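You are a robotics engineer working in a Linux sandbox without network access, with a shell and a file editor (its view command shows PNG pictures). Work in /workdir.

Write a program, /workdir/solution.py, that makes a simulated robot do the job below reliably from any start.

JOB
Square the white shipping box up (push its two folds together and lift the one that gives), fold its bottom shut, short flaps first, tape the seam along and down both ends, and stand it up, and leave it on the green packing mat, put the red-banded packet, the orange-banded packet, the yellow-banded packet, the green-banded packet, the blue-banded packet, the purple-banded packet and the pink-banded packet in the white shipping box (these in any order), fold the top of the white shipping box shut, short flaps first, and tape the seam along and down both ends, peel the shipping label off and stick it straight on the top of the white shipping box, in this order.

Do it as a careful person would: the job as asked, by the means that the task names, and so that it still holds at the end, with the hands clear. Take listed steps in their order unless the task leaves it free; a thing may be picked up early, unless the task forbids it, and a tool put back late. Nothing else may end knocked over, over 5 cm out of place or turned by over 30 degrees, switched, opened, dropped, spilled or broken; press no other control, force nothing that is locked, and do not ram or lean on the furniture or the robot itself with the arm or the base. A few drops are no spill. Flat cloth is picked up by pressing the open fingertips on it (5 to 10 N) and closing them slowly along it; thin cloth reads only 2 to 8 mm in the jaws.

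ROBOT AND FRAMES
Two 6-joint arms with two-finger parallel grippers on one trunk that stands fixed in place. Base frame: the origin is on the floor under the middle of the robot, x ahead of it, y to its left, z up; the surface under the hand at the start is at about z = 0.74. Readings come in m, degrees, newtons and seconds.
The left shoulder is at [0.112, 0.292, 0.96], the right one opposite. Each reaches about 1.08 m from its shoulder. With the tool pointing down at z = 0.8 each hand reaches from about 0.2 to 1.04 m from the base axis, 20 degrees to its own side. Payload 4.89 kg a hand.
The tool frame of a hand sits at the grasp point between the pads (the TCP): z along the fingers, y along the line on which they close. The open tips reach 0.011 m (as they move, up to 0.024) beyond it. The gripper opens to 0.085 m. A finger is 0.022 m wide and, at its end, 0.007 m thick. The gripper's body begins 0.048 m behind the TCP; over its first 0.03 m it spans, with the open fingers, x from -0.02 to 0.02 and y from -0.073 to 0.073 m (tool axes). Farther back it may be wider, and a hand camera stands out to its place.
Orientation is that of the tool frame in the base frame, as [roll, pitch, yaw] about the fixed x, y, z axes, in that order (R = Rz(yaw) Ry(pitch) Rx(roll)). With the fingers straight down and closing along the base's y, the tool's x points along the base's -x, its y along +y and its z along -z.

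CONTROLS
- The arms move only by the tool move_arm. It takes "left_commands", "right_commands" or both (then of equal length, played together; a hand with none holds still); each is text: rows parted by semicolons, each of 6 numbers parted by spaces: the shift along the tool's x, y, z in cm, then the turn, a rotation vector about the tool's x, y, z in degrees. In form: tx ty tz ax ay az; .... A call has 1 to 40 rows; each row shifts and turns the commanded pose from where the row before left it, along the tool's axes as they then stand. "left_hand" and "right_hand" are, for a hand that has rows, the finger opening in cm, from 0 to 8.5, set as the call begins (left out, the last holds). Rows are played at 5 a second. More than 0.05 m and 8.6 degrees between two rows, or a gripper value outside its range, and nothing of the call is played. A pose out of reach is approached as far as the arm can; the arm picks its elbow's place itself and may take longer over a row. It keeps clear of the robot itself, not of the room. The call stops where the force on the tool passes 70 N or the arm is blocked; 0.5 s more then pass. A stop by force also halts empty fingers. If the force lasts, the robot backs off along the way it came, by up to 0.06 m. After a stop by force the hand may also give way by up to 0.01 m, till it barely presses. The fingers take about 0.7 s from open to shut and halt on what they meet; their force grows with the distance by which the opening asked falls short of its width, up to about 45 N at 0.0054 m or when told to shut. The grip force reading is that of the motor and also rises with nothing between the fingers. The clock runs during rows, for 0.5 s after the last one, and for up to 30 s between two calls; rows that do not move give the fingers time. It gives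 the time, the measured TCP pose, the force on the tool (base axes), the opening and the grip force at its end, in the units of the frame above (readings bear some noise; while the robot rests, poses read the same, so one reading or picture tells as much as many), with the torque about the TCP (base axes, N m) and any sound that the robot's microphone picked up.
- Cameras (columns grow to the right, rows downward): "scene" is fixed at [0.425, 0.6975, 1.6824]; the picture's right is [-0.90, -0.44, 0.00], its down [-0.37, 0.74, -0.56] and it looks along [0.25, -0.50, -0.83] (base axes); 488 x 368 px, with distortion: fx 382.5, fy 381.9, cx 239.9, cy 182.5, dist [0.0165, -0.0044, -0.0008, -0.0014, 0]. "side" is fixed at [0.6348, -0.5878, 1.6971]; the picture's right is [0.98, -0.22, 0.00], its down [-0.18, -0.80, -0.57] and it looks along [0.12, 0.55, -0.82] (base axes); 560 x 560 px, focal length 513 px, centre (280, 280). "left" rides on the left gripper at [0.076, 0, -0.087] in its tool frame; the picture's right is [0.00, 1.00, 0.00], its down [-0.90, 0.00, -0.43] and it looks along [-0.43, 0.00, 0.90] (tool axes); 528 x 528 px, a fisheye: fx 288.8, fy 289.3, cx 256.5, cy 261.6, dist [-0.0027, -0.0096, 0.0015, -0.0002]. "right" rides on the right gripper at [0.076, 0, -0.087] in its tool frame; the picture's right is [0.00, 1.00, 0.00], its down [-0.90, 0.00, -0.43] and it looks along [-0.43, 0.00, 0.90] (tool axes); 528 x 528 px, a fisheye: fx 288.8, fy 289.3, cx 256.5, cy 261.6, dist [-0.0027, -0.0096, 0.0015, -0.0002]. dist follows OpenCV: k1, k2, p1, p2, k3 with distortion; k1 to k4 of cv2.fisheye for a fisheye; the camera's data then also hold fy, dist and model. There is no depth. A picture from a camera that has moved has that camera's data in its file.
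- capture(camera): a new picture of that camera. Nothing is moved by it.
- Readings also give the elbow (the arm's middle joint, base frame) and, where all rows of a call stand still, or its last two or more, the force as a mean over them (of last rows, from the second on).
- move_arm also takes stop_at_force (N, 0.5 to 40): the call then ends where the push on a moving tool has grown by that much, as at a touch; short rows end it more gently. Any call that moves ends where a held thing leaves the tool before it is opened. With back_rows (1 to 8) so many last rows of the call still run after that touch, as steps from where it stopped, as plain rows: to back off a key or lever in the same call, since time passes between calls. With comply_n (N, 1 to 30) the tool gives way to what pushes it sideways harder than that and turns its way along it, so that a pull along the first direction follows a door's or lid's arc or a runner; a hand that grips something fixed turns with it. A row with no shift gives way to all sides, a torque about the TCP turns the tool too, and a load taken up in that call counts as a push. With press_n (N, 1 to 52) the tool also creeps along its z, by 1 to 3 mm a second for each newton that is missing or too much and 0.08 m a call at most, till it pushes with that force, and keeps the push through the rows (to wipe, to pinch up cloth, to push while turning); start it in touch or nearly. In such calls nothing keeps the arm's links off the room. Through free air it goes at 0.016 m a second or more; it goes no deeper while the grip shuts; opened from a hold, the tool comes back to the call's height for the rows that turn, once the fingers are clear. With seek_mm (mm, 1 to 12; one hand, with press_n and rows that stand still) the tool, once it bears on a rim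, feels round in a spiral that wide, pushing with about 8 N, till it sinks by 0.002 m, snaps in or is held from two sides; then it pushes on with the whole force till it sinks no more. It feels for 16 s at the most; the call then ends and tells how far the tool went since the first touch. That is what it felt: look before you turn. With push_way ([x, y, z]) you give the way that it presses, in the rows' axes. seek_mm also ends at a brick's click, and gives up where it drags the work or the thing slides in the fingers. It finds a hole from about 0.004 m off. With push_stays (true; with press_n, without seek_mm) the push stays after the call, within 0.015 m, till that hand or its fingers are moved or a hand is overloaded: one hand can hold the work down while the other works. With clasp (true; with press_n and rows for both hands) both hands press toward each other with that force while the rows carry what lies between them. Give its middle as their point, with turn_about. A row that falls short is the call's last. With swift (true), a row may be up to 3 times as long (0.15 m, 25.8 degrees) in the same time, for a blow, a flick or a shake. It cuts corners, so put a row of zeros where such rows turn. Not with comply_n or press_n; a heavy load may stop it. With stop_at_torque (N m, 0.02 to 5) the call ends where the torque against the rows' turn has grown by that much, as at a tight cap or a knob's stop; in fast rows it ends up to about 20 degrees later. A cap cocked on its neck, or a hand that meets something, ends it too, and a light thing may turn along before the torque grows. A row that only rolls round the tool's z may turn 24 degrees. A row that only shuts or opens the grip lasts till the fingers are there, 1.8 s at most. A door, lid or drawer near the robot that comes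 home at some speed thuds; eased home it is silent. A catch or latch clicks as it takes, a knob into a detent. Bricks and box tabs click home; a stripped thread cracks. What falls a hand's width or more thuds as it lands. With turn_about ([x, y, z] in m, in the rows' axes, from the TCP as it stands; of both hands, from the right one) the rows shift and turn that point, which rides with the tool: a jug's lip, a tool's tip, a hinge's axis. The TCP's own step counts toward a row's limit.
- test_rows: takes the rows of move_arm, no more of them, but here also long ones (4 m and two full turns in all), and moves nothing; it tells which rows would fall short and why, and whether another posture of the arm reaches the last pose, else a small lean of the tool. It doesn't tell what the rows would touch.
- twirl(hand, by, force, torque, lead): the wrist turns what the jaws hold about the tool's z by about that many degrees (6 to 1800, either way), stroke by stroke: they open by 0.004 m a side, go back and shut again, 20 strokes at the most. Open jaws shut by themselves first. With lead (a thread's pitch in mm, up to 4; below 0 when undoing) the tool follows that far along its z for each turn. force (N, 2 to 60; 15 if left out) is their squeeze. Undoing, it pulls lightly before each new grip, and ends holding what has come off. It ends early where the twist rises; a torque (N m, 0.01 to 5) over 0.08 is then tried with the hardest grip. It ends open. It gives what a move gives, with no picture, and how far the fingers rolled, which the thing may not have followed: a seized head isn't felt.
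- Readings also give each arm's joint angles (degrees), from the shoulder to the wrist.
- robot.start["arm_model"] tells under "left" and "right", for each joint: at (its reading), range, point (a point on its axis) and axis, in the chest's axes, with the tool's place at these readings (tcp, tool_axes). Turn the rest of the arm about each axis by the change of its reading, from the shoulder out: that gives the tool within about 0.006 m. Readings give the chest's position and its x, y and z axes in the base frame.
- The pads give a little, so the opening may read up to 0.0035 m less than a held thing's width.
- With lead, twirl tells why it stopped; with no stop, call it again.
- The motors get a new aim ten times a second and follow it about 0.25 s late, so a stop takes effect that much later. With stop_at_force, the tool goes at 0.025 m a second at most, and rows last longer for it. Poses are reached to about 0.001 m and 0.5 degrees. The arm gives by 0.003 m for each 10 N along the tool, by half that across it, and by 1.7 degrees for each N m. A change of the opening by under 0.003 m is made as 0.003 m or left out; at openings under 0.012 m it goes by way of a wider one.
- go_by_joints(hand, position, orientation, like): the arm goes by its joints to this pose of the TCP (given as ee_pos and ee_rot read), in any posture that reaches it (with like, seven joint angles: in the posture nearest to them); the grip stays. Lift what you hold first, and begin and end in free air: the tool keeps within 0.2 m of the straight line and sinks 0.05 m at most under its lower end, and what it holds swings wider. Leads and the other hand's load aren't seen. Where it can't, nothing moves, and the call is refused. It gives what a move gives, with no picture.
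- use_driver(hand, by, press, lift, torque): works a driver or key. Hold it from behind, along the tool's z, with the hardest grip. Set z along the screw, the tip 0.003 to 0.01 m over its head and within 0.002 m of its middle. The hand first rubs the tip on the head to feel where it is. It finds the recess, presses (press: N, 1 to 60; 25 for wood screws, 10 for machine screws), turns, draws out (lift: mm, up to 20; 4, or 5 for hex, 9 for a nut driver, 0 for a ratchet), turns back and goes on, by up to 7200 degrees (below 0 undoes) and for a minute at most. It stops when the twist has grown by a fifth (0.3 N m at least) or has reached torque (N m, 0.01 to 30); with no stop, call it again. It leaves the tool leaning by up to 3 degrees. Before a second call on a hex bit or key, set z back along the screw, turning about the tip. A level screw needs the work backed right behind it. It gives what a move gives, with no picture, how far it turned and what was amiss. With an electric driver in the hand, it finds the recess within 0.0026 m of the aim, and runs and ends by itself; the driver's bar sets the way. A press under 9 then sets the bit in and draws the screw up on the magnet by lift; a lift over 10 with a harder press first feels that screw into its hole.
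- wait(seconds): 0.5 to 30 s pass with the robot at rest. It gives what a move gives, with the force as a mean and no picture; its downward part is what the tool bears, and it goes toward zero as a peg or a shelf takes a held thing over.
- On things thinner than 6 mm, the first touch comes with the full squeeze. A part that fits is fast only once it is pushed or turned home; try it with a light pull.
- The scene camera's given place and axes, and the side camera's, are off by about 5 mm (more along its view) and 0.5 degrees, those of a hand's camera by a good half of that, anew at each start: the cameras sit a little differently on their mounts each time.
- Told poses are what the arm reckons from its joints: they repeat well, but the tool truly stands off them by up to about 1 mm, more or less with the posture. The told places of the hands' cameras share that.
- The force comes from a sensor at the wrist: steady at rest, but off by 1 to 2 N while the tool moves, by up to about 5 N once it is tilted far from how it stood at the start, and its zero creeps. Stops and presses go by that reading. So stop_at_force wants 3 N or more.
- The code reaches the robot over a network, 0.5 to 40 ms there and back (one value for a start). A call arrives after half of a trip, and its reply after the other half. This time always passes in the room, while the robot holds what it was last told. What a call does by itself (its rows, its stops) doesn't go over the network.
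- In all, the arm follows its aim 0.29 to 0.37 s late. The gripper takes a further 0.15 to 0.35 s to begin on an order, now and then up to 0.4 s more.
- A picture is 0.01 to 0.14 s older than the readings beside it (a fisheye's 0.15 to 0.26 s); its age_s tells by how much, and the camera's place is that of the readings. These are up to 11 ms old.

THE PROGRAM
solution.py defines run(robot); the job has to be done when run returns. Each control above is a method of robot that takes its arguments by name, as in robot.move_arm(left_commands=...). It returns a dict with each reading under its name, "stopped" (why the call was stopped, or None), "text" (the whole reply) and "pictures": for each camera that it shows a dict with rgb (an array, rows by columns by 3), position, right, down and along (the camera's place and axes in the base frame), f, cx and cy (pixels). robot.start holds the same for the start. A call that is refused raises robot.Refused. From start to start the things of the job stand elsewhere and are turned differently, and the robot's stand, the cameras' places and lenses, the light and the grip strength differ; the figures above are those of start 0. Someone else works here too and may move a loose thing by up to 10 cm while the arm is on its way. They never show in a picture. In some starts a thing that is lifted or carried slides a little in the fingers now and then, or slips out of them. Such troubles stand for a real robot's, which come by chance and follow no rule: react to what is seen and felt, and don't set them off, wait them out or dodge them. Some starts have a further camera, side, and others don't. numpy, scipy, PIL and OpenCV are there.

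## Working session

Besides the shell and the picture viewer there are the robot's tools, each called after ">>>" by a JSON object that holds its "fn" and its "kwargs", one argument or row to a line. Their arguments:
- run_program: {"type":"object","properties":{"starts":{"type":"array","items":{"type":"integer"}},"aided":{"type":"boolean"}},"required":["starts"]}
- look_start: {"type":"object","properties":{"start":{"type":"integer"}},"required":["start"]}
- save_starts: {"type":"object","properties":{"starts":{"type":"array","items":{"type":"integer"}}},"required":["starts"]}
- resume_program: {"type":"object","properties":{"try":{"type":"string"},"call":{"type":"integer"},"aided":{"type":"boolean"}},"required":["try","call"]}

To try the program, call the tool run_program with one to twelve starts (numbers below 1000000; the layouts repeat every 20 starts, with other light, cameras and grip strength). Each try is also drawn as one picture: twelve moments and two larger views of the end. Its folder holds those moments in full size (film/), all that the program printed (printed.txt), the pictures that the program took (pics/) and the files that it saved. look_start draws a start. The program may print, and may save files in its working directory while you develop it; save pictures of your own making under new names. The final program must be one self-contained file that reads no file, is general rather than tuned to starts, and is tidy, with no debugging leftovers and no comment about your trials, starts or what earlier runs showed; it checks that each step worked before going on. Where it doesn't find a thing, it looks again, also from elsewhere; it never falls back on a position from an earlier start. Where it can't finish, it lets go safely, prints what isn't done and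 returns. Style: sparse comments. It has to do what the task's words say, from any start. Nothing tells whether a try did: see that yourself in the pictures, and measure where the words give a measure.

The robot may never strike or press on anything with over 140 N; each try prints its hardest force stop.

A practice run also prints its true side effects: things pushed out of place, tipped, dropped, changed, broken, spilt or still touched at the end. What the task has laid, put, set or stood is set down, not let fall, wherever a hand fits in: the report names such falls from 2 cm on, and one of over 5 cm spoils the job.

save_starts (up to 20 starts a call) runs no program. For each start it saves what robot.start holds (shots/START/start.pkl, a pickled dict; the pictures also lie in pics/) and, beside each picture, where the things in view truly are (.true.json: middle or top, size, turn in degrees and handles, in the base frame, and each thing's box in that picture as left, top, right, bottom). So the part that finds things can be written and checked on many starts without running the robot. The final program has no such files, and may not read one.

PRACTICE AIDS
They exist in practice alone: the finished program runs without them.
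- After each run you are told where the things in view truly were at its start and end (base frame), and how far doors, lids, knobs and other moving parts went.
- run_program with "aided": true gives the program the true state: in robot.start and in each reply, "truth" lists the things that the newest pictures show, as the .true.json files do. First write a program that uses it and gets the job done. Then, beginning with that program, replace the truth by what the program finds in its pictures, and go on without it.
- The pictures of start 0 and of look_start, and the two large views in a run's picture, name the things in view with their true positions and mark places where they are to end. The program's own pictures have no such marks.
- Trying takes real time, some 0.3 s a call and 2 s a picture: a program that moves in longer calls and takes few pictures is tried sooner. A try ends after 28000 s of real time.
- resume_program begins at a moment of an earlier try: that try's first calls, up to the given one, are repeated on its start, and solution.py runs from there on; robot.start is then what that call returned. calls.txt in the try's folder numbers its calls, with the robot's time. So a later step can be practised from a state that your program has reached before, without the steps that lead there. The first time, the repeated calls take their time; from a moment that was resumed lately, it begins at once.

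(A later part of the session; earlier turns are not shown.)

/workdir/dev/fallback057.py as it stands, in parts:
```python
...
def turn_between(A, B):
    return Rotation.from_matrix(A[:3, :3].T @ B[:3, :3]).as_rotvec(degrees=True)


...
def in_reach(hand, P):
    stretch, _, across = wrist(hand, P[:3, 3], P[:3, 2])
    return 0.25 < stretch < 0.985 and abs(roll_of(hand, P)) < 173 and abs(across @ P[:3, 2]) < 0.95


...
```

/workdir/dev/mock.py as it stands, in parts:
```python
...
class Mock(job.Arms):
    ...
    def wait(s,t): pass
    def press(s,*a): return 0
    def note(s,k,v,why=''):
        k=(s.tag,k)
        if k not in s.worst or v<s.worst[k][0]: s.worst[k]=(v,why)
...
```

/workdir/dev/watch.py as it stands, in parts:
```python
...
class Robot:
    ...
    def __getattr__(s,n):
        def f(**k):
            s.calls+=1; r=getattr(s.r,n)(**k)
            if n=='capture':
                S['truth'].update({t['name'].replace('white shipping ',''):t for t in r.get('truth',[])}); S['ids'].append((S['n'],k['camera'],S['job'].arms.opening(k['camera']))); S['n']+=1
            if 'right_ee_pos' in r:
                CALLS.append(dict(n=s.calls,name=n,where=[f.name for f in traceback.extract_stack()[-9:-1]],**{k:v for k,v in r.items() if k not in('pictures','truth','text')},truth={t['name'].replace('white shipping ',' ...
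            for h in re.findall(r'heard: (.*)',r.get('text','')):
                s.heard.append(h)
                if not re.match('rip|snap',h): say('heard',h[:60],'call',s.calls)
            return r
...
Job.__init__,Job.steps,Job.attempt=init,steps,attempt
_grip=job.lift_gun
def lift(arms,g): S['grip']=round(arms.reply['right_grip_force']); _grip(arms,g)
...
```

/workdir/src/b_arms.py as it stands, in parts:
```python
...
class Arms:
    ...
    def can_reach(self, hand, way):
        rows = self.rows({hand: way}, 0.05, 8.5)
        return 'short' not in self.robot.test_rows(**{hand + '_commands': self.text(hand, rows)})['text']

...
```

```bash
cd /workdir && python3 - <<'E'
s=open('dev/mock.py').read()
s=s.replace("    def press(s,*a): return 0\n","    def press(s,*a): return 0\n    def can_reach(s,h,way): return all(in_reach(h,P) for P in way) and not(way[0][2,3]<1 and abs(turn_between(way[0],way[-1])).max()>35 and np.linalg.norm(turn_between(way[0],way[-1]))>42)\n")
open('dev/mock.py','w').write(s)
s=open('dev/watch.py').read()
s=s.replace("_grip=job.lift_gun","""_can=Arms.can_reach
def can(s,h,way):
    r=_can(s,h,way)
    if not r: S['line'].append('noreach')
    return r
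Arms.can_reach=can
_grip=job.lift_gun""")
s=s.replace("""            s.calls+=1; r=getattr(s.r,n)(**k)
""","""            s.calls+=1; r=getattr(s.r,n)(**k)
            if n=='test_rows': return r
""")
open('dev/watch.py','w').write(s)
E
python3 dev/mockrun.py 2 7 8 18; cp dev/full.py solution.py; cat solution.py
```

```text
  drag [0.976 0.345]
  drag [1.066 0.378]
7 [0.848, 0.05] up/carry:reach=-3(right) ft/carry:gun=-7(right kn) tt/carry:gun=-1(right fin) label:arms=-42(w2/cam2)
8 [0.698, -0.1] tt/tape_seam:body=-1(right w1) label:arms=-45(w2/cam2)
18 [0.698, 0.1] ft/carry:gun=-7(right kn) tt/tape_seam:body=-4(right w1) tt/carry:gun=-1(right fin) label:arms=-42(w2/cam2)
import sys; sys.path.insert(0,'/workdir/dev')
from watch import run
```

```bash
cd /workdir && cat solution.py && wc -l src/*.py dev/*.py
```

```text
import sys; sys.path.insert(0,'/workdir/dev')
from watch import run
   148 src/a_geometry.py
   156 src/b_arms.py
   166 src/c_views.py
   226 src/d_eyes.py
   138 src/e_box.py
   151 src/f_tape.py
    86 src/g_packets.py
    51 src/h_label.py
   230 src/z_job.py
   139 dev/base.py
    13 dev/build.py
    28 dev/col.py
  1316 dev/fallback057.py
    32 dev/fast.py
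     2 dev/full.py
    21 dev/job.py
    28 dev/kin.py
    19 dev/logs.py
    47 dev/mock.py
    51 dev/mockrun.py
    37 dev/mocktape.py
    18 dev/mont.py
    15 dev/ortho.py
     5 dev/pic.py
    12 dev/show.py
    75 dev/steps.py
    18 dev/tapelog.py
    55 dev/truth_eyes.py
   109 dev/watch.py
  3392 total
```

```bash
cd /workdir && cat src/a_geometry.py src/b_arms.py
```

```text
import re
from itertools import product

import cv2
import numpy as np
from scipy.optimize import least_squares
from scipy.spatial.transform import Rotation

X, Y, Z = np.eye(3)
SIDE = {'left': 1, 'right': -1}
TABLE = 0.74
CLEAR = TABLE + 0.27

# The box, from the middle of its walls: half length, half width, half height, height of the shut face.
HALF_L, HALF_W, HALF_H, LID = 0.1335, 0.0885, 0.0505, 0.0525
FLAP = 0.086
OPEN_END = HALF_H + FLAP
FLAT_HALF = 0.217

# The tape gun as it lies: origin in its handle, x toward its head, z up.
ROLLER, ROLLER_RADIUS = np.array([0.2325, -0.0355, 0]), 0.012
ROLL, ROLL_RADIUS = np.array([0.125, 0.026, 0.024]), 0.055
GUN_HEIGHT = 0.029


class Trouble(Exception):
    """A step has failed."""


# ---------------------------------------------------------------- geometry

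def sin(deg):
    return np.sin(np.radians(deg))


def cos(deg):
    return np.cos(np.radians(deg))


def wrap(deg, period=360):
    return (deg + period / 2) % period - period / 2


def unit(v):
    v = np.asarray(v, float)
    return v / np.linalg.norm(v, axis=-1, keepdims=True)


def rot(axis, deg):
    return cv2.Rodrigues(unit(axis) * np.radians(deg))[0]


def frame(p=(0, 0, 0), R=np.eye(3)):
    M = np.eye(4)
    M[:3, :3], M[:3, 3] = R, p
    return M


def planar(x, y, z, yaw):
    return frame([x, y, z], rot(Z, yaw))


def yaw_of(M):
    return np.degrees(np.arctan2(M[1, 0], M[0, 0]))


def inv(M):
    return frame(-M[:3, :3].T @ M[:3, 3], M[:3, :3].T)


def apply(M, points):
    return np.asarray(points, float) @ M[:3, :3].T + M[:3, 3]


def shifted(M, by):
    return frame(by) @ M


def turn_between(A, B):
    return Rotation.from_matrix(A[:3, :3].T @ B[:3, :3]).as_rotvec(degrees=True)


def gap(A, B):
    return np.linalg.norm(A[:3, 3] - B[:3, 3]), np.linalg.norm(turn_between(A, B))


def tool(p, z, x):
    z = unit(z)
    y = unit(np.cross(z, x))
    return frame(p, np.c_[np.cross(y, z), y, z])


def fingertips(p, z, x, opening=0.0):
    """Tool pose that puts the middle of the fingertips at p."""
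    return tool(np.asarray(p, float) - (0.024 - 0.013 * (opening / 0.085) ** 2.2) * unit(z), z, x)


def touching(p, normal, z, x, out=0.0):
    """Tool pose whose shut fingertips touch a surface at p with their leading edge."""
    R = tool(p, z, x)[:3, :3]
    return fingertips(p + normal * (out + np.abs(normal @ R) @ [0.011, 0.007, 0]), z, x)


def wrist(hand, p, z):
    """The arm's stretch (1 when straight) and its wrist's axes for a tool at p along z."""
    c = p - 0.242 * z - [0.06, 0.42 * SIDE[hand], 0.96]
    heading = np.arctan2(c[1], c[0]) + SIDE[hand] * np.arcsin(min(1, 0.126 / np.hypot(c[0], c[1])))
    across = np.array([-np.sin(heading), np.cos(heading), 0])
    bend = unit(np.cross(z, across))
    joint = c - 0.1 * bend + 0.126 * SIDE[hand] * across
    return np.linalg.norm(joint) / 0.817, bend, across


def roll_of(hand, P):
    """The last joint's angle at tool pose P."""
    z, x = P[:3, 2], P[:3, 0]
    zero = -wrist(hand, P[:3, 3], z)[1]
    return np.degrees(np.arctan2(np.cross(zero, x) @ z, zero @ x))


def in_reach(hand, P):
    stretch, _, across = wrist(hand, P[:3, 3], P[:3, 2])
    return 0.25 < stretch < 0.985 and abs(roll_of(hand, P)) < 173 and abs(across @ P[:3, 2]) < 0.95


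def within_reach(hand, P):
    """P, drawn toward the shoulder as far as the arm's length requires."""
    inward = unit([0.06 - P[0, 3], 0.42 * SIDE[hand] - P[1, 3], 0])
    while wrist(hand, P[:3, 3], P[:3, 2])[0] > 0.975:
        P = shifted(P, 0.005 * inward)
    return P


def raised(hand, P, height):
    return within_reach(hand, shifted(P, (height - P[2, 3]) * Z)) if P[2, 3] < height else P


def blend(hand, A, B, s):
    """A pose between A and B; wide turns go the way that the last joint can."""
    p = A[:3, 3] + s * (B[:3, 3] - A[:3, 3])
    turn = turn_between(A, B)
    if np.linalg.norm(turn) < 30:
        return frame(p, A[:3, :3] @ cv2.Rodrigues(np.radians(turn) * s)[0])
    z = unit(A[:3, 2] + s * (B[:3, 2] - A[:3, 2]))
    roll = roll_of(hand, A) + s * (roll_of(hand, B) - roll_of(hand, A))
    return tool(p, z, rot(z, roll) @ -wrist(hand, p, z)[1])


# ---------------------------------------------------------------- arms

class Arms:
    def __init__(self, robot):
        self.robot = robot
        self.reply = robot.start
        self.aim = {hand: self.pose(hand) for hand in SIDE}

    def pose(self, hand):
        R = Rotation.from_euler('xyz', self.reply[hand + '_ee_rot'], degrees=True).as_matrix()
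        return frame(self.reply[hand + '_ee_pos'], R)

    def force(self, hand):
        return np.array(self.reply[hand + '_wrist_force'])

    def opening(self, hand):
        return self.reply[hand + '_gripper_width']

    def holds(self, hand):
        return self.reply[hand + '_grip_force'] > 8 and self.opening(hand) > 0.012

    def wait(self, seconds):
        self.reply = self.robot.wait(seconds=seconds)

    def rows(self, ways, step, turn):
        last = {hand: self.aim[hand] for hand in ways}
        rows = []
        for i in range(max(map(len, ways.values()))):
            goal = {hand: way[min(i, len(way) - 1)] for hand, way in ways.items()}
            if rows and all(np.allclose(last[hand], goal[hand]) for hand in ways):
                continue
            count = 1
            while True:
                part = [{hand: blend(hand, last[hand], goal[hand], k / count) for hand in ways}
                        for k in range(count + 1)]
                excess = max(np.max(np.divide(gap(a[hand], b[hand]), (step, turn)))
                             for a, b in zip(part, part[1:]) for hand in ways)
                if excess <= 1.001:
                    break
                count = max(count + 1, int(np.ceil(count * excess - 0.001)))
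            rows += part[1:]
            last = goal
        return rows

    def text(self, hand, rows):
        poses = [self.aim[hand]] + [row[hand] for row in rows]
        return ';'.join(' '.join('%.4f' % v for v in (*(inv(a) @ b)[:3, 3] * 100, *turn_between(a, b)))
                        for a, b in zip(poses, poses[1:]))

    def can_reach(self, hand, way):
        rows = self.rows({hand: way}, 0.05, 8.5)
        return 'short' not in self.robot.test_rows(**{hand + '_commands': self.text(hand, rows)})['text']

    def move(self, ways, step=0.04, turn=7.5, grip=None, still=0, touch=None, carrying=False, slack=0.004):
        """Play the hands together through their waypoints. True if a touch of that many newtons ended it."""
        ways = {hand: [way] if isinstance(way, np.ndarray) else list(way) for hand, way in ways.items()}
        rows = self.rows(ways, step, turn)
        rows += rows[-1:] * still
        while rows:
            part = rows[:40]
            call = {hand + '_commands': self.text(hand, part) for hand in ways}
            call.update({hand + '_hand': 100 * grip for hand in ways if grip is not None})
            if touch:
                call['stop_at_force'] = touch
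            try:
                self.reply = self.robot.move_arm(**call)
            except self.robot.Refused as refusal:
                raise Trouble(str(refusal)) from refusal
            stopped = self.reply['stopped']
            short = 'out of reach' in self.reply['text']
            for hand in ways:
                self.aim[hand] = self.pose(hand) if stopped or short else part[-1][hand]
            if stopped and 'held thing' in stopped:
                if carrying:
                    raise Trouble('the load slipped out of the fingers')
                row = int(re.search(r'row (\d+)', stopped).group(1))
                rows = self.rows({hand: [r[hand] for r in rows[row - 1:]] for hand in ways}, step, turn)
            elif stopped and touch and 'blocked' not in stopped:
                return True
            elif stopped:
                raise Trouble(stopped)
            elif short and any(gap(self.aim[hand], part[-1][hand])[0] > slack for hand in ways):
                trace([line[:300] for line in self.reply['text'].split('\n') if 'reach' in line or 'right_joint' in line])
                raise Trouble('a pose is out of reach')
            else:
                rows = rows[40:]
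        return False

    def go(self, hand, way, **options):
        return self.move({hand: way}, **options)

    def shift(self, hands, by, **options):
        return self.move({hand: shifted(self.aim[hand], by) for hand in hands}, **options)

    def grip(self, hand, opening):
        self.go(hand, self.aim[hand], grip=opening, still=5)

    def press(self, hand, way, force, give, idle, reach, widest=np.inf):
        """Advance along way until the push against it has grown from idle to force, or has pried the fingers
        apart to widest; give is in m per newton."""
        gone = 0.0
        for _ in range(12):
            missing = force - (idle - self.force(hand)) @ unit(way)
            if abs(missing) < max(0.9, 0.1 * force) or (missing > 0 and self.opening(hand) > widest):
                break
            stride = np.clip(missing * give, -0.006, 0.006)
            if gone + stride > reach:
                trace('press', gone, missing, idle, self.force(hand))
                raise Trouble('the %s hand met nothing to press on' % hand)
            gone += stride
            self.shift([hand], unit(way) * stride, still=3)
        trace('pressed', hand, gone, force - missing, self.aim[hand][:3, 3])
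        return gone

    def fly(self, ways, **options):
        """A move that ends at rest in free air, where the readings put right what adding up rows gets wrong."""
        self.move(ways, still=3, **options)
        self.aim.update({hand: self.pose(hand) for hand in ways})

    def travel(self, goals, **options):
        """Hands that are low rise first, and come down last."""
        self.fly({hand: [raised(hand, self.aim[hand], CLEAR), raised(hand, goal, CLEAR), goal]
                  for hand, goal in goals.items()}, **options)

    def lower(self, goals, touch, step=0.005, **options):
        """A guarded move. True if it got there; a touch counts only when it comes again at the same place."""
        def left():
            return max(gap(self.aim[hand], goal)[0] for hand, goal in goals.items())

        best = np.inf
        while self.move(goals, step=step, touch=touch, **options):
            if left() > best - 0.003:
                return False
            best = left()
        return True

    def descend(self, goals, touch=10):
        if not self.lower(goals, touch, still=2):
            raise Trouble('a hand met something on its way down')

    def back_off(self):
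        """Low hands draw back and rise together."""
        ways = {hand: [P @ frame(-0.015 * Z), within_reach(hand, shifted(P @ frame(-0.015 * Z), 0.13 * Z))]
                for hand, P in self.aim.items() if P[2, 3] < TABLE + 0.32}
        if ways:
            self.move(ways, step=0.015, slack=np.inf)

    @staticmethod
    def rest_pose(hand):
        return tool([0.48, 0.42 * SIDE[hand], 1.1], -Z, -X)

    def rest(self, hands=SIDE, grip=None):
        if grip or any(gap(self.aim[hand], self.rest_pose(hand))[0] > 0.01 for hand in hands):
            self.travel({hand: self.rest_pose(hand) for hand in hands}, grip=grip)
```

```bash
cd /workdir && cat src/c_views.py src/d_eyes.py
```

```text
# ---------------------------------------------------------------- pictures

CAMERA = frame([0.076, 0, -0.087], rot(Y, -25.5) @ rot(Z, 90))


def looking(hand, eye, target, up):
    """Tool pose whose camera looks from eye at target, or from as near to eye as the arm reaches."""
    eye = np.array(eye, float)
    for _ in range(4):
        z = unit(target - eye)
        x = unit(np.cross(z, up))
        pose = frame(eye, np.c_[x, np.cross(z, x), z]) @ inv(CAMERA)
        eye += (within_reach(hand, pose) - pose)[:3, 3]
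    return within_reach(hand, pose)


def above(value, limit, width):
    """A soft test, from -1 to 1."""
    return np.clip((value - limit) / width, -1, 1)


class View:
    """A picture of a hand's fisheye camera, straightened, with the box's white as (1, 1, 1)."""
    FOCAL, HALF = 260, 350

    def __init__(self, picture, white, opening):
        self.eye = np.array(picture['position'])
        self.axes = Rotation.from_matrix(np.c_[picture['right'], picture['down'], picture['along']]).as_matrix()
        v, u = np.mgrid[-self.HALF:self.HALF, -self.HALF:self.HALF] / self.FOCAL
        self.rays = np.dstack([u, v, np.ones_like(u)]) @ self.axes.T
        off = np.hypot(u, v) + 1e-9
        angle = np.arctan(off)
        bend = angle * np.polyval([*picture['dist'][::-1], 1], angle ** 2) / off
        u, v = u * bend, v * bend
        column, row = np.float32([u * picture['f'] + picture['cx'], v * picture['fy'] + picture['cy']])
        beside_tips = abs(u) - 4.2 * opening
        fingers = v > np.interp(beside_tips, [-0.17, -0.12, 0.13, 0.22], [0.55, 0.09, 0.09, 0.27])
        edge = len(picture['rgb']) - 2
        self.seen = ~fingers & (angle < 0.93) & (np.minimum(column, row) > 1) & (np.maximum(column, row) < edge)
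        rgb = cv2.GaussianBlur(np.float32(picture['rgb'] / white), (0, 0), 0.7)
        self.rgb = cv2.remap(rgb, column, row, cv2.INTER_LINEAR)
        self.hue, self.saturation, self.value = cv2.split(cv2.cvtColor(self.rgb, cv2.COLOR_RGB2HSV))

    def pixels(self, points):
        q = (points - self.eye) @ self.axes
        return q[..., :2] / np.maximum(q[..., 2:], 0.01) * self.FOCAL + self.HALF

    def on(self, plane, where=slice(None)):
        """Where the pixels' rays meet a plane, in its own x and y."""
        eye, rays = apply(inv(plane), self.eye), self.rays[where] @ plane[:3, :3]
        return eye[:2] + rays[..., :2] * eye[2] / np.maximum(-rays[..., 2:], 1e-3)

    def tint(self, hue, spread, saturation):
        """Above zero where the picture has that colour."""
        near = above(spread, abs(wrap(self.hue - hue)), 4)
        return np.minimum.reduce([near, above(self.saturation, saturation, 0.07), above(self.value, 0.1, 0.03)])

    def cover(self, shape, pose):
        mask = np.zeros(self.seen.shape, np.uint8)
        for part in shape:
            hull = cv2.convexHull(np.int32(self.pixels(apply(pose, part)) * 16))
            cv2.fillConvexPoly(mask, hull, 1, cv2.LINE_8, 4)
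        return mask

    def rim(self, mask):
        """The rows and columns of the outline of a mask's largest patch, as far as it is in sight."""
        contours = cv2.findContours(np.uint8(mask & self.seen), cv2.RETR_EXTERNAL, cv2.CHAIN_APPROX_NONE)[0]
        if not contours:
            return None
        column, row = cv2.convexHull(max(contours, key=cv2.contourArea))[:, 0].T
        free = cv2.erode(np.uint8(self.seen), np.ones((5, 5)), borderValue=0)[row, column] > 0
        return (row[free], column[free]) if free.sum() > 20 else None

    def blobs(self, mask, plane):
        """The outlines of a mask's patches on a plane, the largest first."""
        contours = cv2.findContours(np.uint8(mask & self.seen), cv2.RETR_EXTERNAL, cv2.CHAIN_APPROX_NONE)[0]
        outlines = [np.float32(self.on(plane, (c[:, 0, 1], c[:, 0, 0]))) for c in contours if len(c) > 12]
        return sorted(outlines, key=cv2.contourArea, reverse=True)


class Evidence:
    """Views with a map each: 1 where the thing shows, -1 where something else does, 0 where one can't tell."""

    def __init__(self, views, judge):
        self.maps = [(view, np.float32(judge(view) * view.seen)) for view in views]

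    def score(self, shape, pose):
        return sum(cv2.sumElems(cv2.copyTo(votes, view.cover(shape, pose)))[0] for view, votes in self.maps)

    def contrast(self, shape, pose):
        """From -1 to 1: how well the outline of the shape follows that of the thing."""
        agreeing = voting = 0
        for view, votes in self.maps:
            mask, brush = view.cover(shape, pose), np.ones((13, 13), np.uint8)
            band = (cv2.dilate(mask, brush) - cv2.erode(mask, brush)) * (2.0 * mask - 1)
            agreeing += np.sum(band * votes)
            voting += np.sum(abs(band * votes))
        return agreeing / (voting + 50)

    def fit(self, shape, guess, span=0.0, turns=(0,), axis=Z):
        """The best pose, sliding across the guess's axis and turning about it: over a grid, then in ever finer steps."""
        def pose(p):
            return guess @ frame(p[0] * X + p[1] * np.cross(axis, X), rot(axis, p[2]))

        def merit(p):
            return self.score(shape, pose(p)) - 8000 * np.hypot(p[0], p[1])

        offsets = np.linspace(-span, span, 2 * int(span / 0.03) + 1)
        best = max((np.array([x, y, turn]) for x in offsets for y in offsets for turn in turns), key=merit)
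        top = merit(best)
        steps = (np.array([step for step in np.ndindex(3, 3, 3) if step != (1, 1, 1)]) - 1) * [0.008, 0.008, 4]
        while steps[:, 0].max() > 0.0004:
            before = top
            for step in steps:
                while (tried := merit(best + step)) > top:
                    best, top = best + step, tried
            if top == before:
                steps /= 2
        return pose(best)


def white_of(picture):
    """The colour of the flat box in the middle of a picture; the table's wood stands in for overexposed channels."""
    middle = picture['rgb'][194:334, 194:334].reshape(-1, 3)
    white = np.median(middle[middle.sum(1) >= np.percentile(middle.sum(1), 70)], axis=0)
    colours = np.float32(picture['rgb']).reshape(-1, 3)
    wood = colours[colours[:, 0] > 1.5 * colours[:, 2] + 10]
    if white.max() > 248 and len(wood):
        by_wood = np.median(wood, axis=0) / [0.66, 0.519, 0.375]
        white = np.where(white > 248, np.maximum(white, by_wood * white[2] / by_wood[2]), white)
    return white


# ---------------------------------------------------------------- shapes, as lists of convex parts

def block(xs, ys, zs):
    return np.array([[x, y, z] for x in xs for y in ys for z in zs])


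def standing(depth, short, long):
    """The box with its upper flaps at these angles; depth is from the middle of its walls to the table."""
    parts = [block((-HALF_W, HALF_W), (-HALF_L, HALF_L), (-depth, HALF_H))]
    for turn, out, half, angle in ((0, HALF_W, 0.13, long), (90, HALF_L, 0.085, short)):
        flap = apply(frame([out, 0, HALF_H], rot(Y, -angle)), block((-0.003, 0), (-half, half), (0, FLAP)))
        parts += [flap @ rot(Z, turn), flap @ rot(Z, turn + 180)]
    return parts


def lying(far):
    return [block((-OPEN_END, far), (-HALF_L, HALF_L), (-HALF_W, HALF_W))]


def placed(shape, x, y, yaw):
    return planar(x, y, TABLE - np.vstack(shape)[:, 2].min(), yaw)


MAT = [block((-0.1725, 0.1725), (-0.235, 0.235), [0])]
FLAT = [block((-OPEN_END, OPEN_END), (-FLAT_HALF, FLAT_HALF), (0, 0.006))]
HUB = np.array([0.1275, 0.028, 0.025])
HUB_RADIUS = 0.0355
HUB_DISC = np.array([HUB_RADIUS * rot(Z, turn)[0] for turn in range(0, 360, 10)])
HANDLE = block((-0.059, 0.068), (-0.0105, 0.0105), (-0.014, 0.015)) - HUB
LABEL = [block((-0.06, 0.06), (-0.046, 0.046), [0])]
LABEL_HEIGHT = TABLE + 0.075


# ---------------------------------------------------------------- finding things

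# Hue, its spread and the least saturation of each packet's band.
BANDS = {'red': (2, 12, 0.45), 'orange': (26, 10, 0.6), 'yellow': (52, 12, 0.45), 'green': (143, 25, 0.42),
         'blue': (217, 20, 0.35), 'purple': (268, 22, 0.27), 'pink': (330, 17, 0.2)}
ELSEWHERE = [(0, 0), (-0.1, 0.08), (0.1, -0.08), (-0.1, -0.12), (0.08, 0.12)]


def pale(view):
    """White card; in the shade it takes on some colour from round about."""
    return above(0.18 + 0.2 * np.maximum(0.55 - view.value, 0), view.saturation, 0.07) * (view.value > 0.17)


def paper(view):
    bright = np.minimum(above(0.16, view.saturation, 0.06), above(view.value, 0.62, 0.15))
    return cv2.morphologyEx(bright, cv2.MORPH_CLOSE, np.ones((9, 9), np.uint8))


def gun_blue(view):
    return view.tint(218, 22, 0.24)


class Eyes:
    def __init__(self, arms):
        self.arms = arms
        self.white = {}
        self.mat = None
        self.camera_error = frame()

    def views(self, hands):
        views = []
        for hand in hands:
            picture = self.arms.robot.capture(camera=hand)['pictures'][hand]
            if self.mat is None:
                self.white[hand] = white_of(picture)
            views.append(View(picture, self.white[hand], self.arms.opening(hand)))
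        return views

    def turn_to(self, target, height, spread=0.22, back=0.03, hands=SIDE):
        """The cameras on the target, each from its own side."""
        self.arms.travel({hand: looking(hand, target + [-back, SIDE[hand] * spread, height],
                                        target - SIDE[hand] * 0.2 * spread * Y, SIDE[hand] * Y) for hand in hands},
                         grip=None if any(map(self.arms.holds, hands)) else 0.085)

    def look_down(self, *stance, hands=SIDE):
        self.turn_to(*stance, hands=hands)
        return self.views(hands)

    def search(self, what, find, target, *stance, hands=SIDE):
        """Look at the target, then round it, till find gives an answer."""
        for x, y in ELSEWHERE:
            found = find(self.look_down(target + [x, y, 0], *stance, hands=hands))
            if found is not None:
                return found
        raise Trouble('%s is nowhere to be seen' % what)

    def on_table(self, view):
        return np.all(abs(view.on(self.mat)) < [0.178, 0.62], axis=-1)

    def box_evidence(self, views):
        """The floor and the leaflet are pale too, so pale counts only with the table behind it."""
        return Evidence(views, lambda view: np.minimum(pale(view), self.on_table(view)))

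    def find_mat(self):
        middle = planar(0.77, 0, TABLE, 0)

        def judge(view):
            near = np.all(abs(view.on(middle)) < [0.35, 0.5], axis=-1)
            return near * (np.maximum(view.tint(150, 25, 0.2), 0) - np.maximum(view.tint(30, 20, 0.25), 0))

        def find(views):
            evidence = Evidence(views, judge)
            mat = evidence.fit(MAT, middle, 0.18)
            return planar(*mat[:3, 3], 0) if evidence.contrast(MAT, mat) > 0.5 else None

        self.mat = self.search('the mat', find, middle[:3, 3], 0.48, 0.22, 0.08)

    def find_box(self, options, hands=SIDE):
        """Of the shapes that the box may have, each with a guess at its pose, the one that it has, and its pose."""
        def find(views):
            evidence = self.box_evidence(views)
            fits = [(shape, evidence.fit(shape, guess, 0.12, (0, -25, 25))) for shape, guess in options]
            shape, pose = max(fits, key=lambda fit: evidence.score(*fit) + 150 * (fit is fits[0]))
            return (shape, pose) if evidence.contrast(shape, pose) > 0.45 else None

        for _ in range(2):
            top = apply(options[0][1], np.vstack(options[0][0]))[:, 2].max()
            target = np.append(options[0][1][:2, 3], top)
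            height = np.interp(top - TABLE, [0, 0.19], [0.42, 0.29])
            shape, pose = self.search('the box', find, target, height, hands=hands)
            if shape is options[0][0] and gap(pose, options[0][1])[0] < 0.05:
                break
            options = [(shape, pose)] + [option for option in options if option[0] is not shape]
        return shape, pose

    def box_is_at(self, shape, box, hands):
        distance, turn = gap(box, self.box_evidence(self.views(hands)).fit(shape, box, 0.06))
        trace('at', distance, turn)
        return distance < 0.015 and turn < 7

    def tape_is_whole(self, box):
        views = self.look_down(box[:3, 3] + 0.03 * Z, 0.2, 0.32)
        for view, side in zip(views, SIDE.values()):
            seam = [[0, side * y, LID] for y in np.arange(0, 0.127, 0.006)]
            end = [[0, side * HALF_L, LID - down] for down in np.arange(0.008, 0.043, 0.006)]
            column, row = np.clip(view.pixels(apply(box, seam + end)).T.round().astype(int), 0, 2 * View.HALF - 1)
            trace('tape', side, ''.join('#' if v >= 0 else '.' for v in view.tint(30, 20, 0.2)[row, column])) if view.tint(30, 20, 0.2)[row, column].min() < 0 else 0
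            if view.tint(30, 20, 0.2)[row, column].min() < 0:
                return False
        return True

    def gun_in(self, views):
        plane = planar(*self.mat[:2, 3], TABLE + GUN_HEIGHT + HUB[2], 0)
        evidence = Evidence(views, gun_blue)
        for outline in views[0].blobs(gun_blue(views[0]) > 0, plane)[:4]:
            centre, radius = cv2.minEnclosingCircle(outline)
            if 0.03 < radius < 0.043 and cv2.contourArea(outline) > 0.0028:
                hub = evidence.fit([HUB_DISC, HANDLE], plane @ frame([*centre, 0]), turns=range(-180, 180, 6))
                if evidence.contrast([HANDLE], hub) > 0.4:
                    return hub @ frame(-HUB)
        return None

    def find_gun(self):
        self.arms.rest(['left'])
        return self.search('the tape gun', self.gun_in, apply(self.mat, [0.02, -0.31, 0.04]), 0.36, 0.04, 0.05, hands=['right'])

    def gun_below(self):
        return self.gun_in(self.views(['right']))

    def hold_on_gun(self):
        """The tool's pose on the gun, which may have sagged or slid between the fingers: from the hub's outline."""
        view, = self.views(['right'])
        tool_pose, pivot = self.arms.pose('right'), frame(GUN_GRASP[:3, 3])

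        def held(p):
            return pivot @ frame([p[0], 0, p[1]], rot(Y, -1000 * p[2])) @ inv(pivot) @ GUN_GRASP

        def misfit(p, rim):
            radii = np.linalg.norm(view.on(tool_pose @ inv(held(p)) @ frame(HUB + p[3] * Y), rim), axis=1)
            return np.append(radii - HUB_RADIUS, 0.3 * p[:2])

        guess = [0, 0, 0.004, 0]
        near = np.linalg.norm(view.on(tool_pose @ inv(held(guess)) @ frame(HUB)), axis=-1) < 0.09
        rim = view.rim(near & (view.rgb[..., 2] > 1.25 * view.rgb[..., 0]))
        if rim is not None:
            fit = least_squares(misfit, guess, args=(rim,), loss='soft_l1', f_scale=0.001, x_scale=0.001)
            trace('hub', fit.x, np.percentile(abs(fit.fun), 80))
            if np.percentile(abs(fit.fun), 80) < 0.002:
                return held(fit.x) @ self.camera_error
        return None

    def calibrate_on_gun(self):
        """The gun is gripped and still lies flat: whatever else the picture says is the camera's error."""
        seen = self.hold_on_gun()
        if seen is not None:
            self.camera_error = self.camera_error @ inv(seen) @ GUN_GRASP

    @staticmethod
    def band_in(view, name, height, allowed):
        """The pose of the packet with that band, lying at that height and at a place that is allowed."""
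        for outline in view.blobs(view.tint(*BANDS[name]) > 0, planar(0, 0, height + 0.016, 0))[:6]:
            m = cv2.moments(cv2.convexHull(outline * 1000))
            place = np.array([m['m10'], m['m01'], 0]) / (1000 * m['m00'] + 1) + height * Z
            if 350 < m['m00'] < 3000 and allowed(place):
                return planar(*place, wrap(np.degrees(np.arctan2(2 * m['mu11'], m['mu20'] - m['mu02'])) / 2 + 90, 180))
        return None

    def packets_in(self, view, names, box):
        def outside(place):
            toward_eye = [place + s * (view.eye - place) for s in np.linspace(0, 0.4, 30)]
            hidden = np.all(abs(apply(inv(box), toward_eye)) < [HALF_W + 0.006, HALF_L + 0.006, OPEN_END], axis=1)
            return not hidden.any() and np.all(abs(place - self.mat[:3, 3] - 0.08 * X) < [0.3, 0.75, 1])

        poses = {name: self.band_in(view, name, TABLE, outside) for name in names}
        return {name: pose for name, pose in poses.items() if pose is not None}

    def find_packets(self, names, box):
        found = {}
        for x, y in ELSEWHERE + [(-0.05, -0.25), (0.08, -0.3)]:
            view, = self.look_down(apply(self.mat, [0.03 + x, 0.37 + y, 0]), 0.44, 0.02, 0.06, hands=['left'])
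            found.update(self.packets_in(view, [name for name in names if name not in found], box))
            if len(found) == len(names):
                break
        return found

    def packet_below(self, name, box):
        return self.packets_in(self.views(['left'])[0], [name], box).get(name)

    def packets_inside(self, box):
        def inside(place):
            return np.all(abs(apply(inv(box), place)[:2]) < [HALF_W, HALF_L])

        view, = self.look_down(box[:3, 3], 0.33, 0.02, 0.0, hands=['left'])
        poses = {name: self.band_in(view, name, box[2, 3] + FLOOR, inside) for name in BANDS}
        return {name: pose for name, pose in poses.items() if pose is not None}

    def label_in(self, views):
        """The label on its feeder, with x pointing away from its free end."""
        plane = planar(*self.mat[:2, 3], LABEL_HEIGHT, 0)
        evidence = Evidence(views, paper)
        for outline in views[0].blobs(evidence.maps[0][1] > 0, plane)[:8]:
            centre, size, _ = cv2.minAreaRect(outline)
            if np.all(abs(np.sort(size) - [0.096, 0.122]) < 0.018):
                label = evidence.fit(LABEL, plane @ frame([*centre, 0]), turns=range(-80, 81, 8))
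                if evidence.contrast(LABEL, label) > 0.5:
                    return label
        return None

    def find_label(self):
        self.arms.rest(['left'])
        return self.search('the label', self.label_in, apply(self.mat, [0.05, -0.47, 0.075]), 0.3, 0.04, 0.08, hands=['right'])

    def label_is_at(self, label):
        view, = self.views(['right'])
        inside = view.cover(LABEL, label).astype(bool) & view.seen
        trace('label share', np.mean(paper(view)[inside] > 0))
        return np.mean(paper(view)[inside] > 0) > 0.75

    def label_is_on(self, spot):
        """Whether the label's print shows there."""
        self.arms.rest(['right'])
        view, = self.look_down(spot[:3, 3], 0.22, 0.04, 0.05, hands=['left'])
        inside = np.all(abs(view.on(spot)) < [0.055, 0.04], axis=-1)
        return np.mean(view.value[inside] < 0.7 * np.median(view.value[inside])) > 0.04
```

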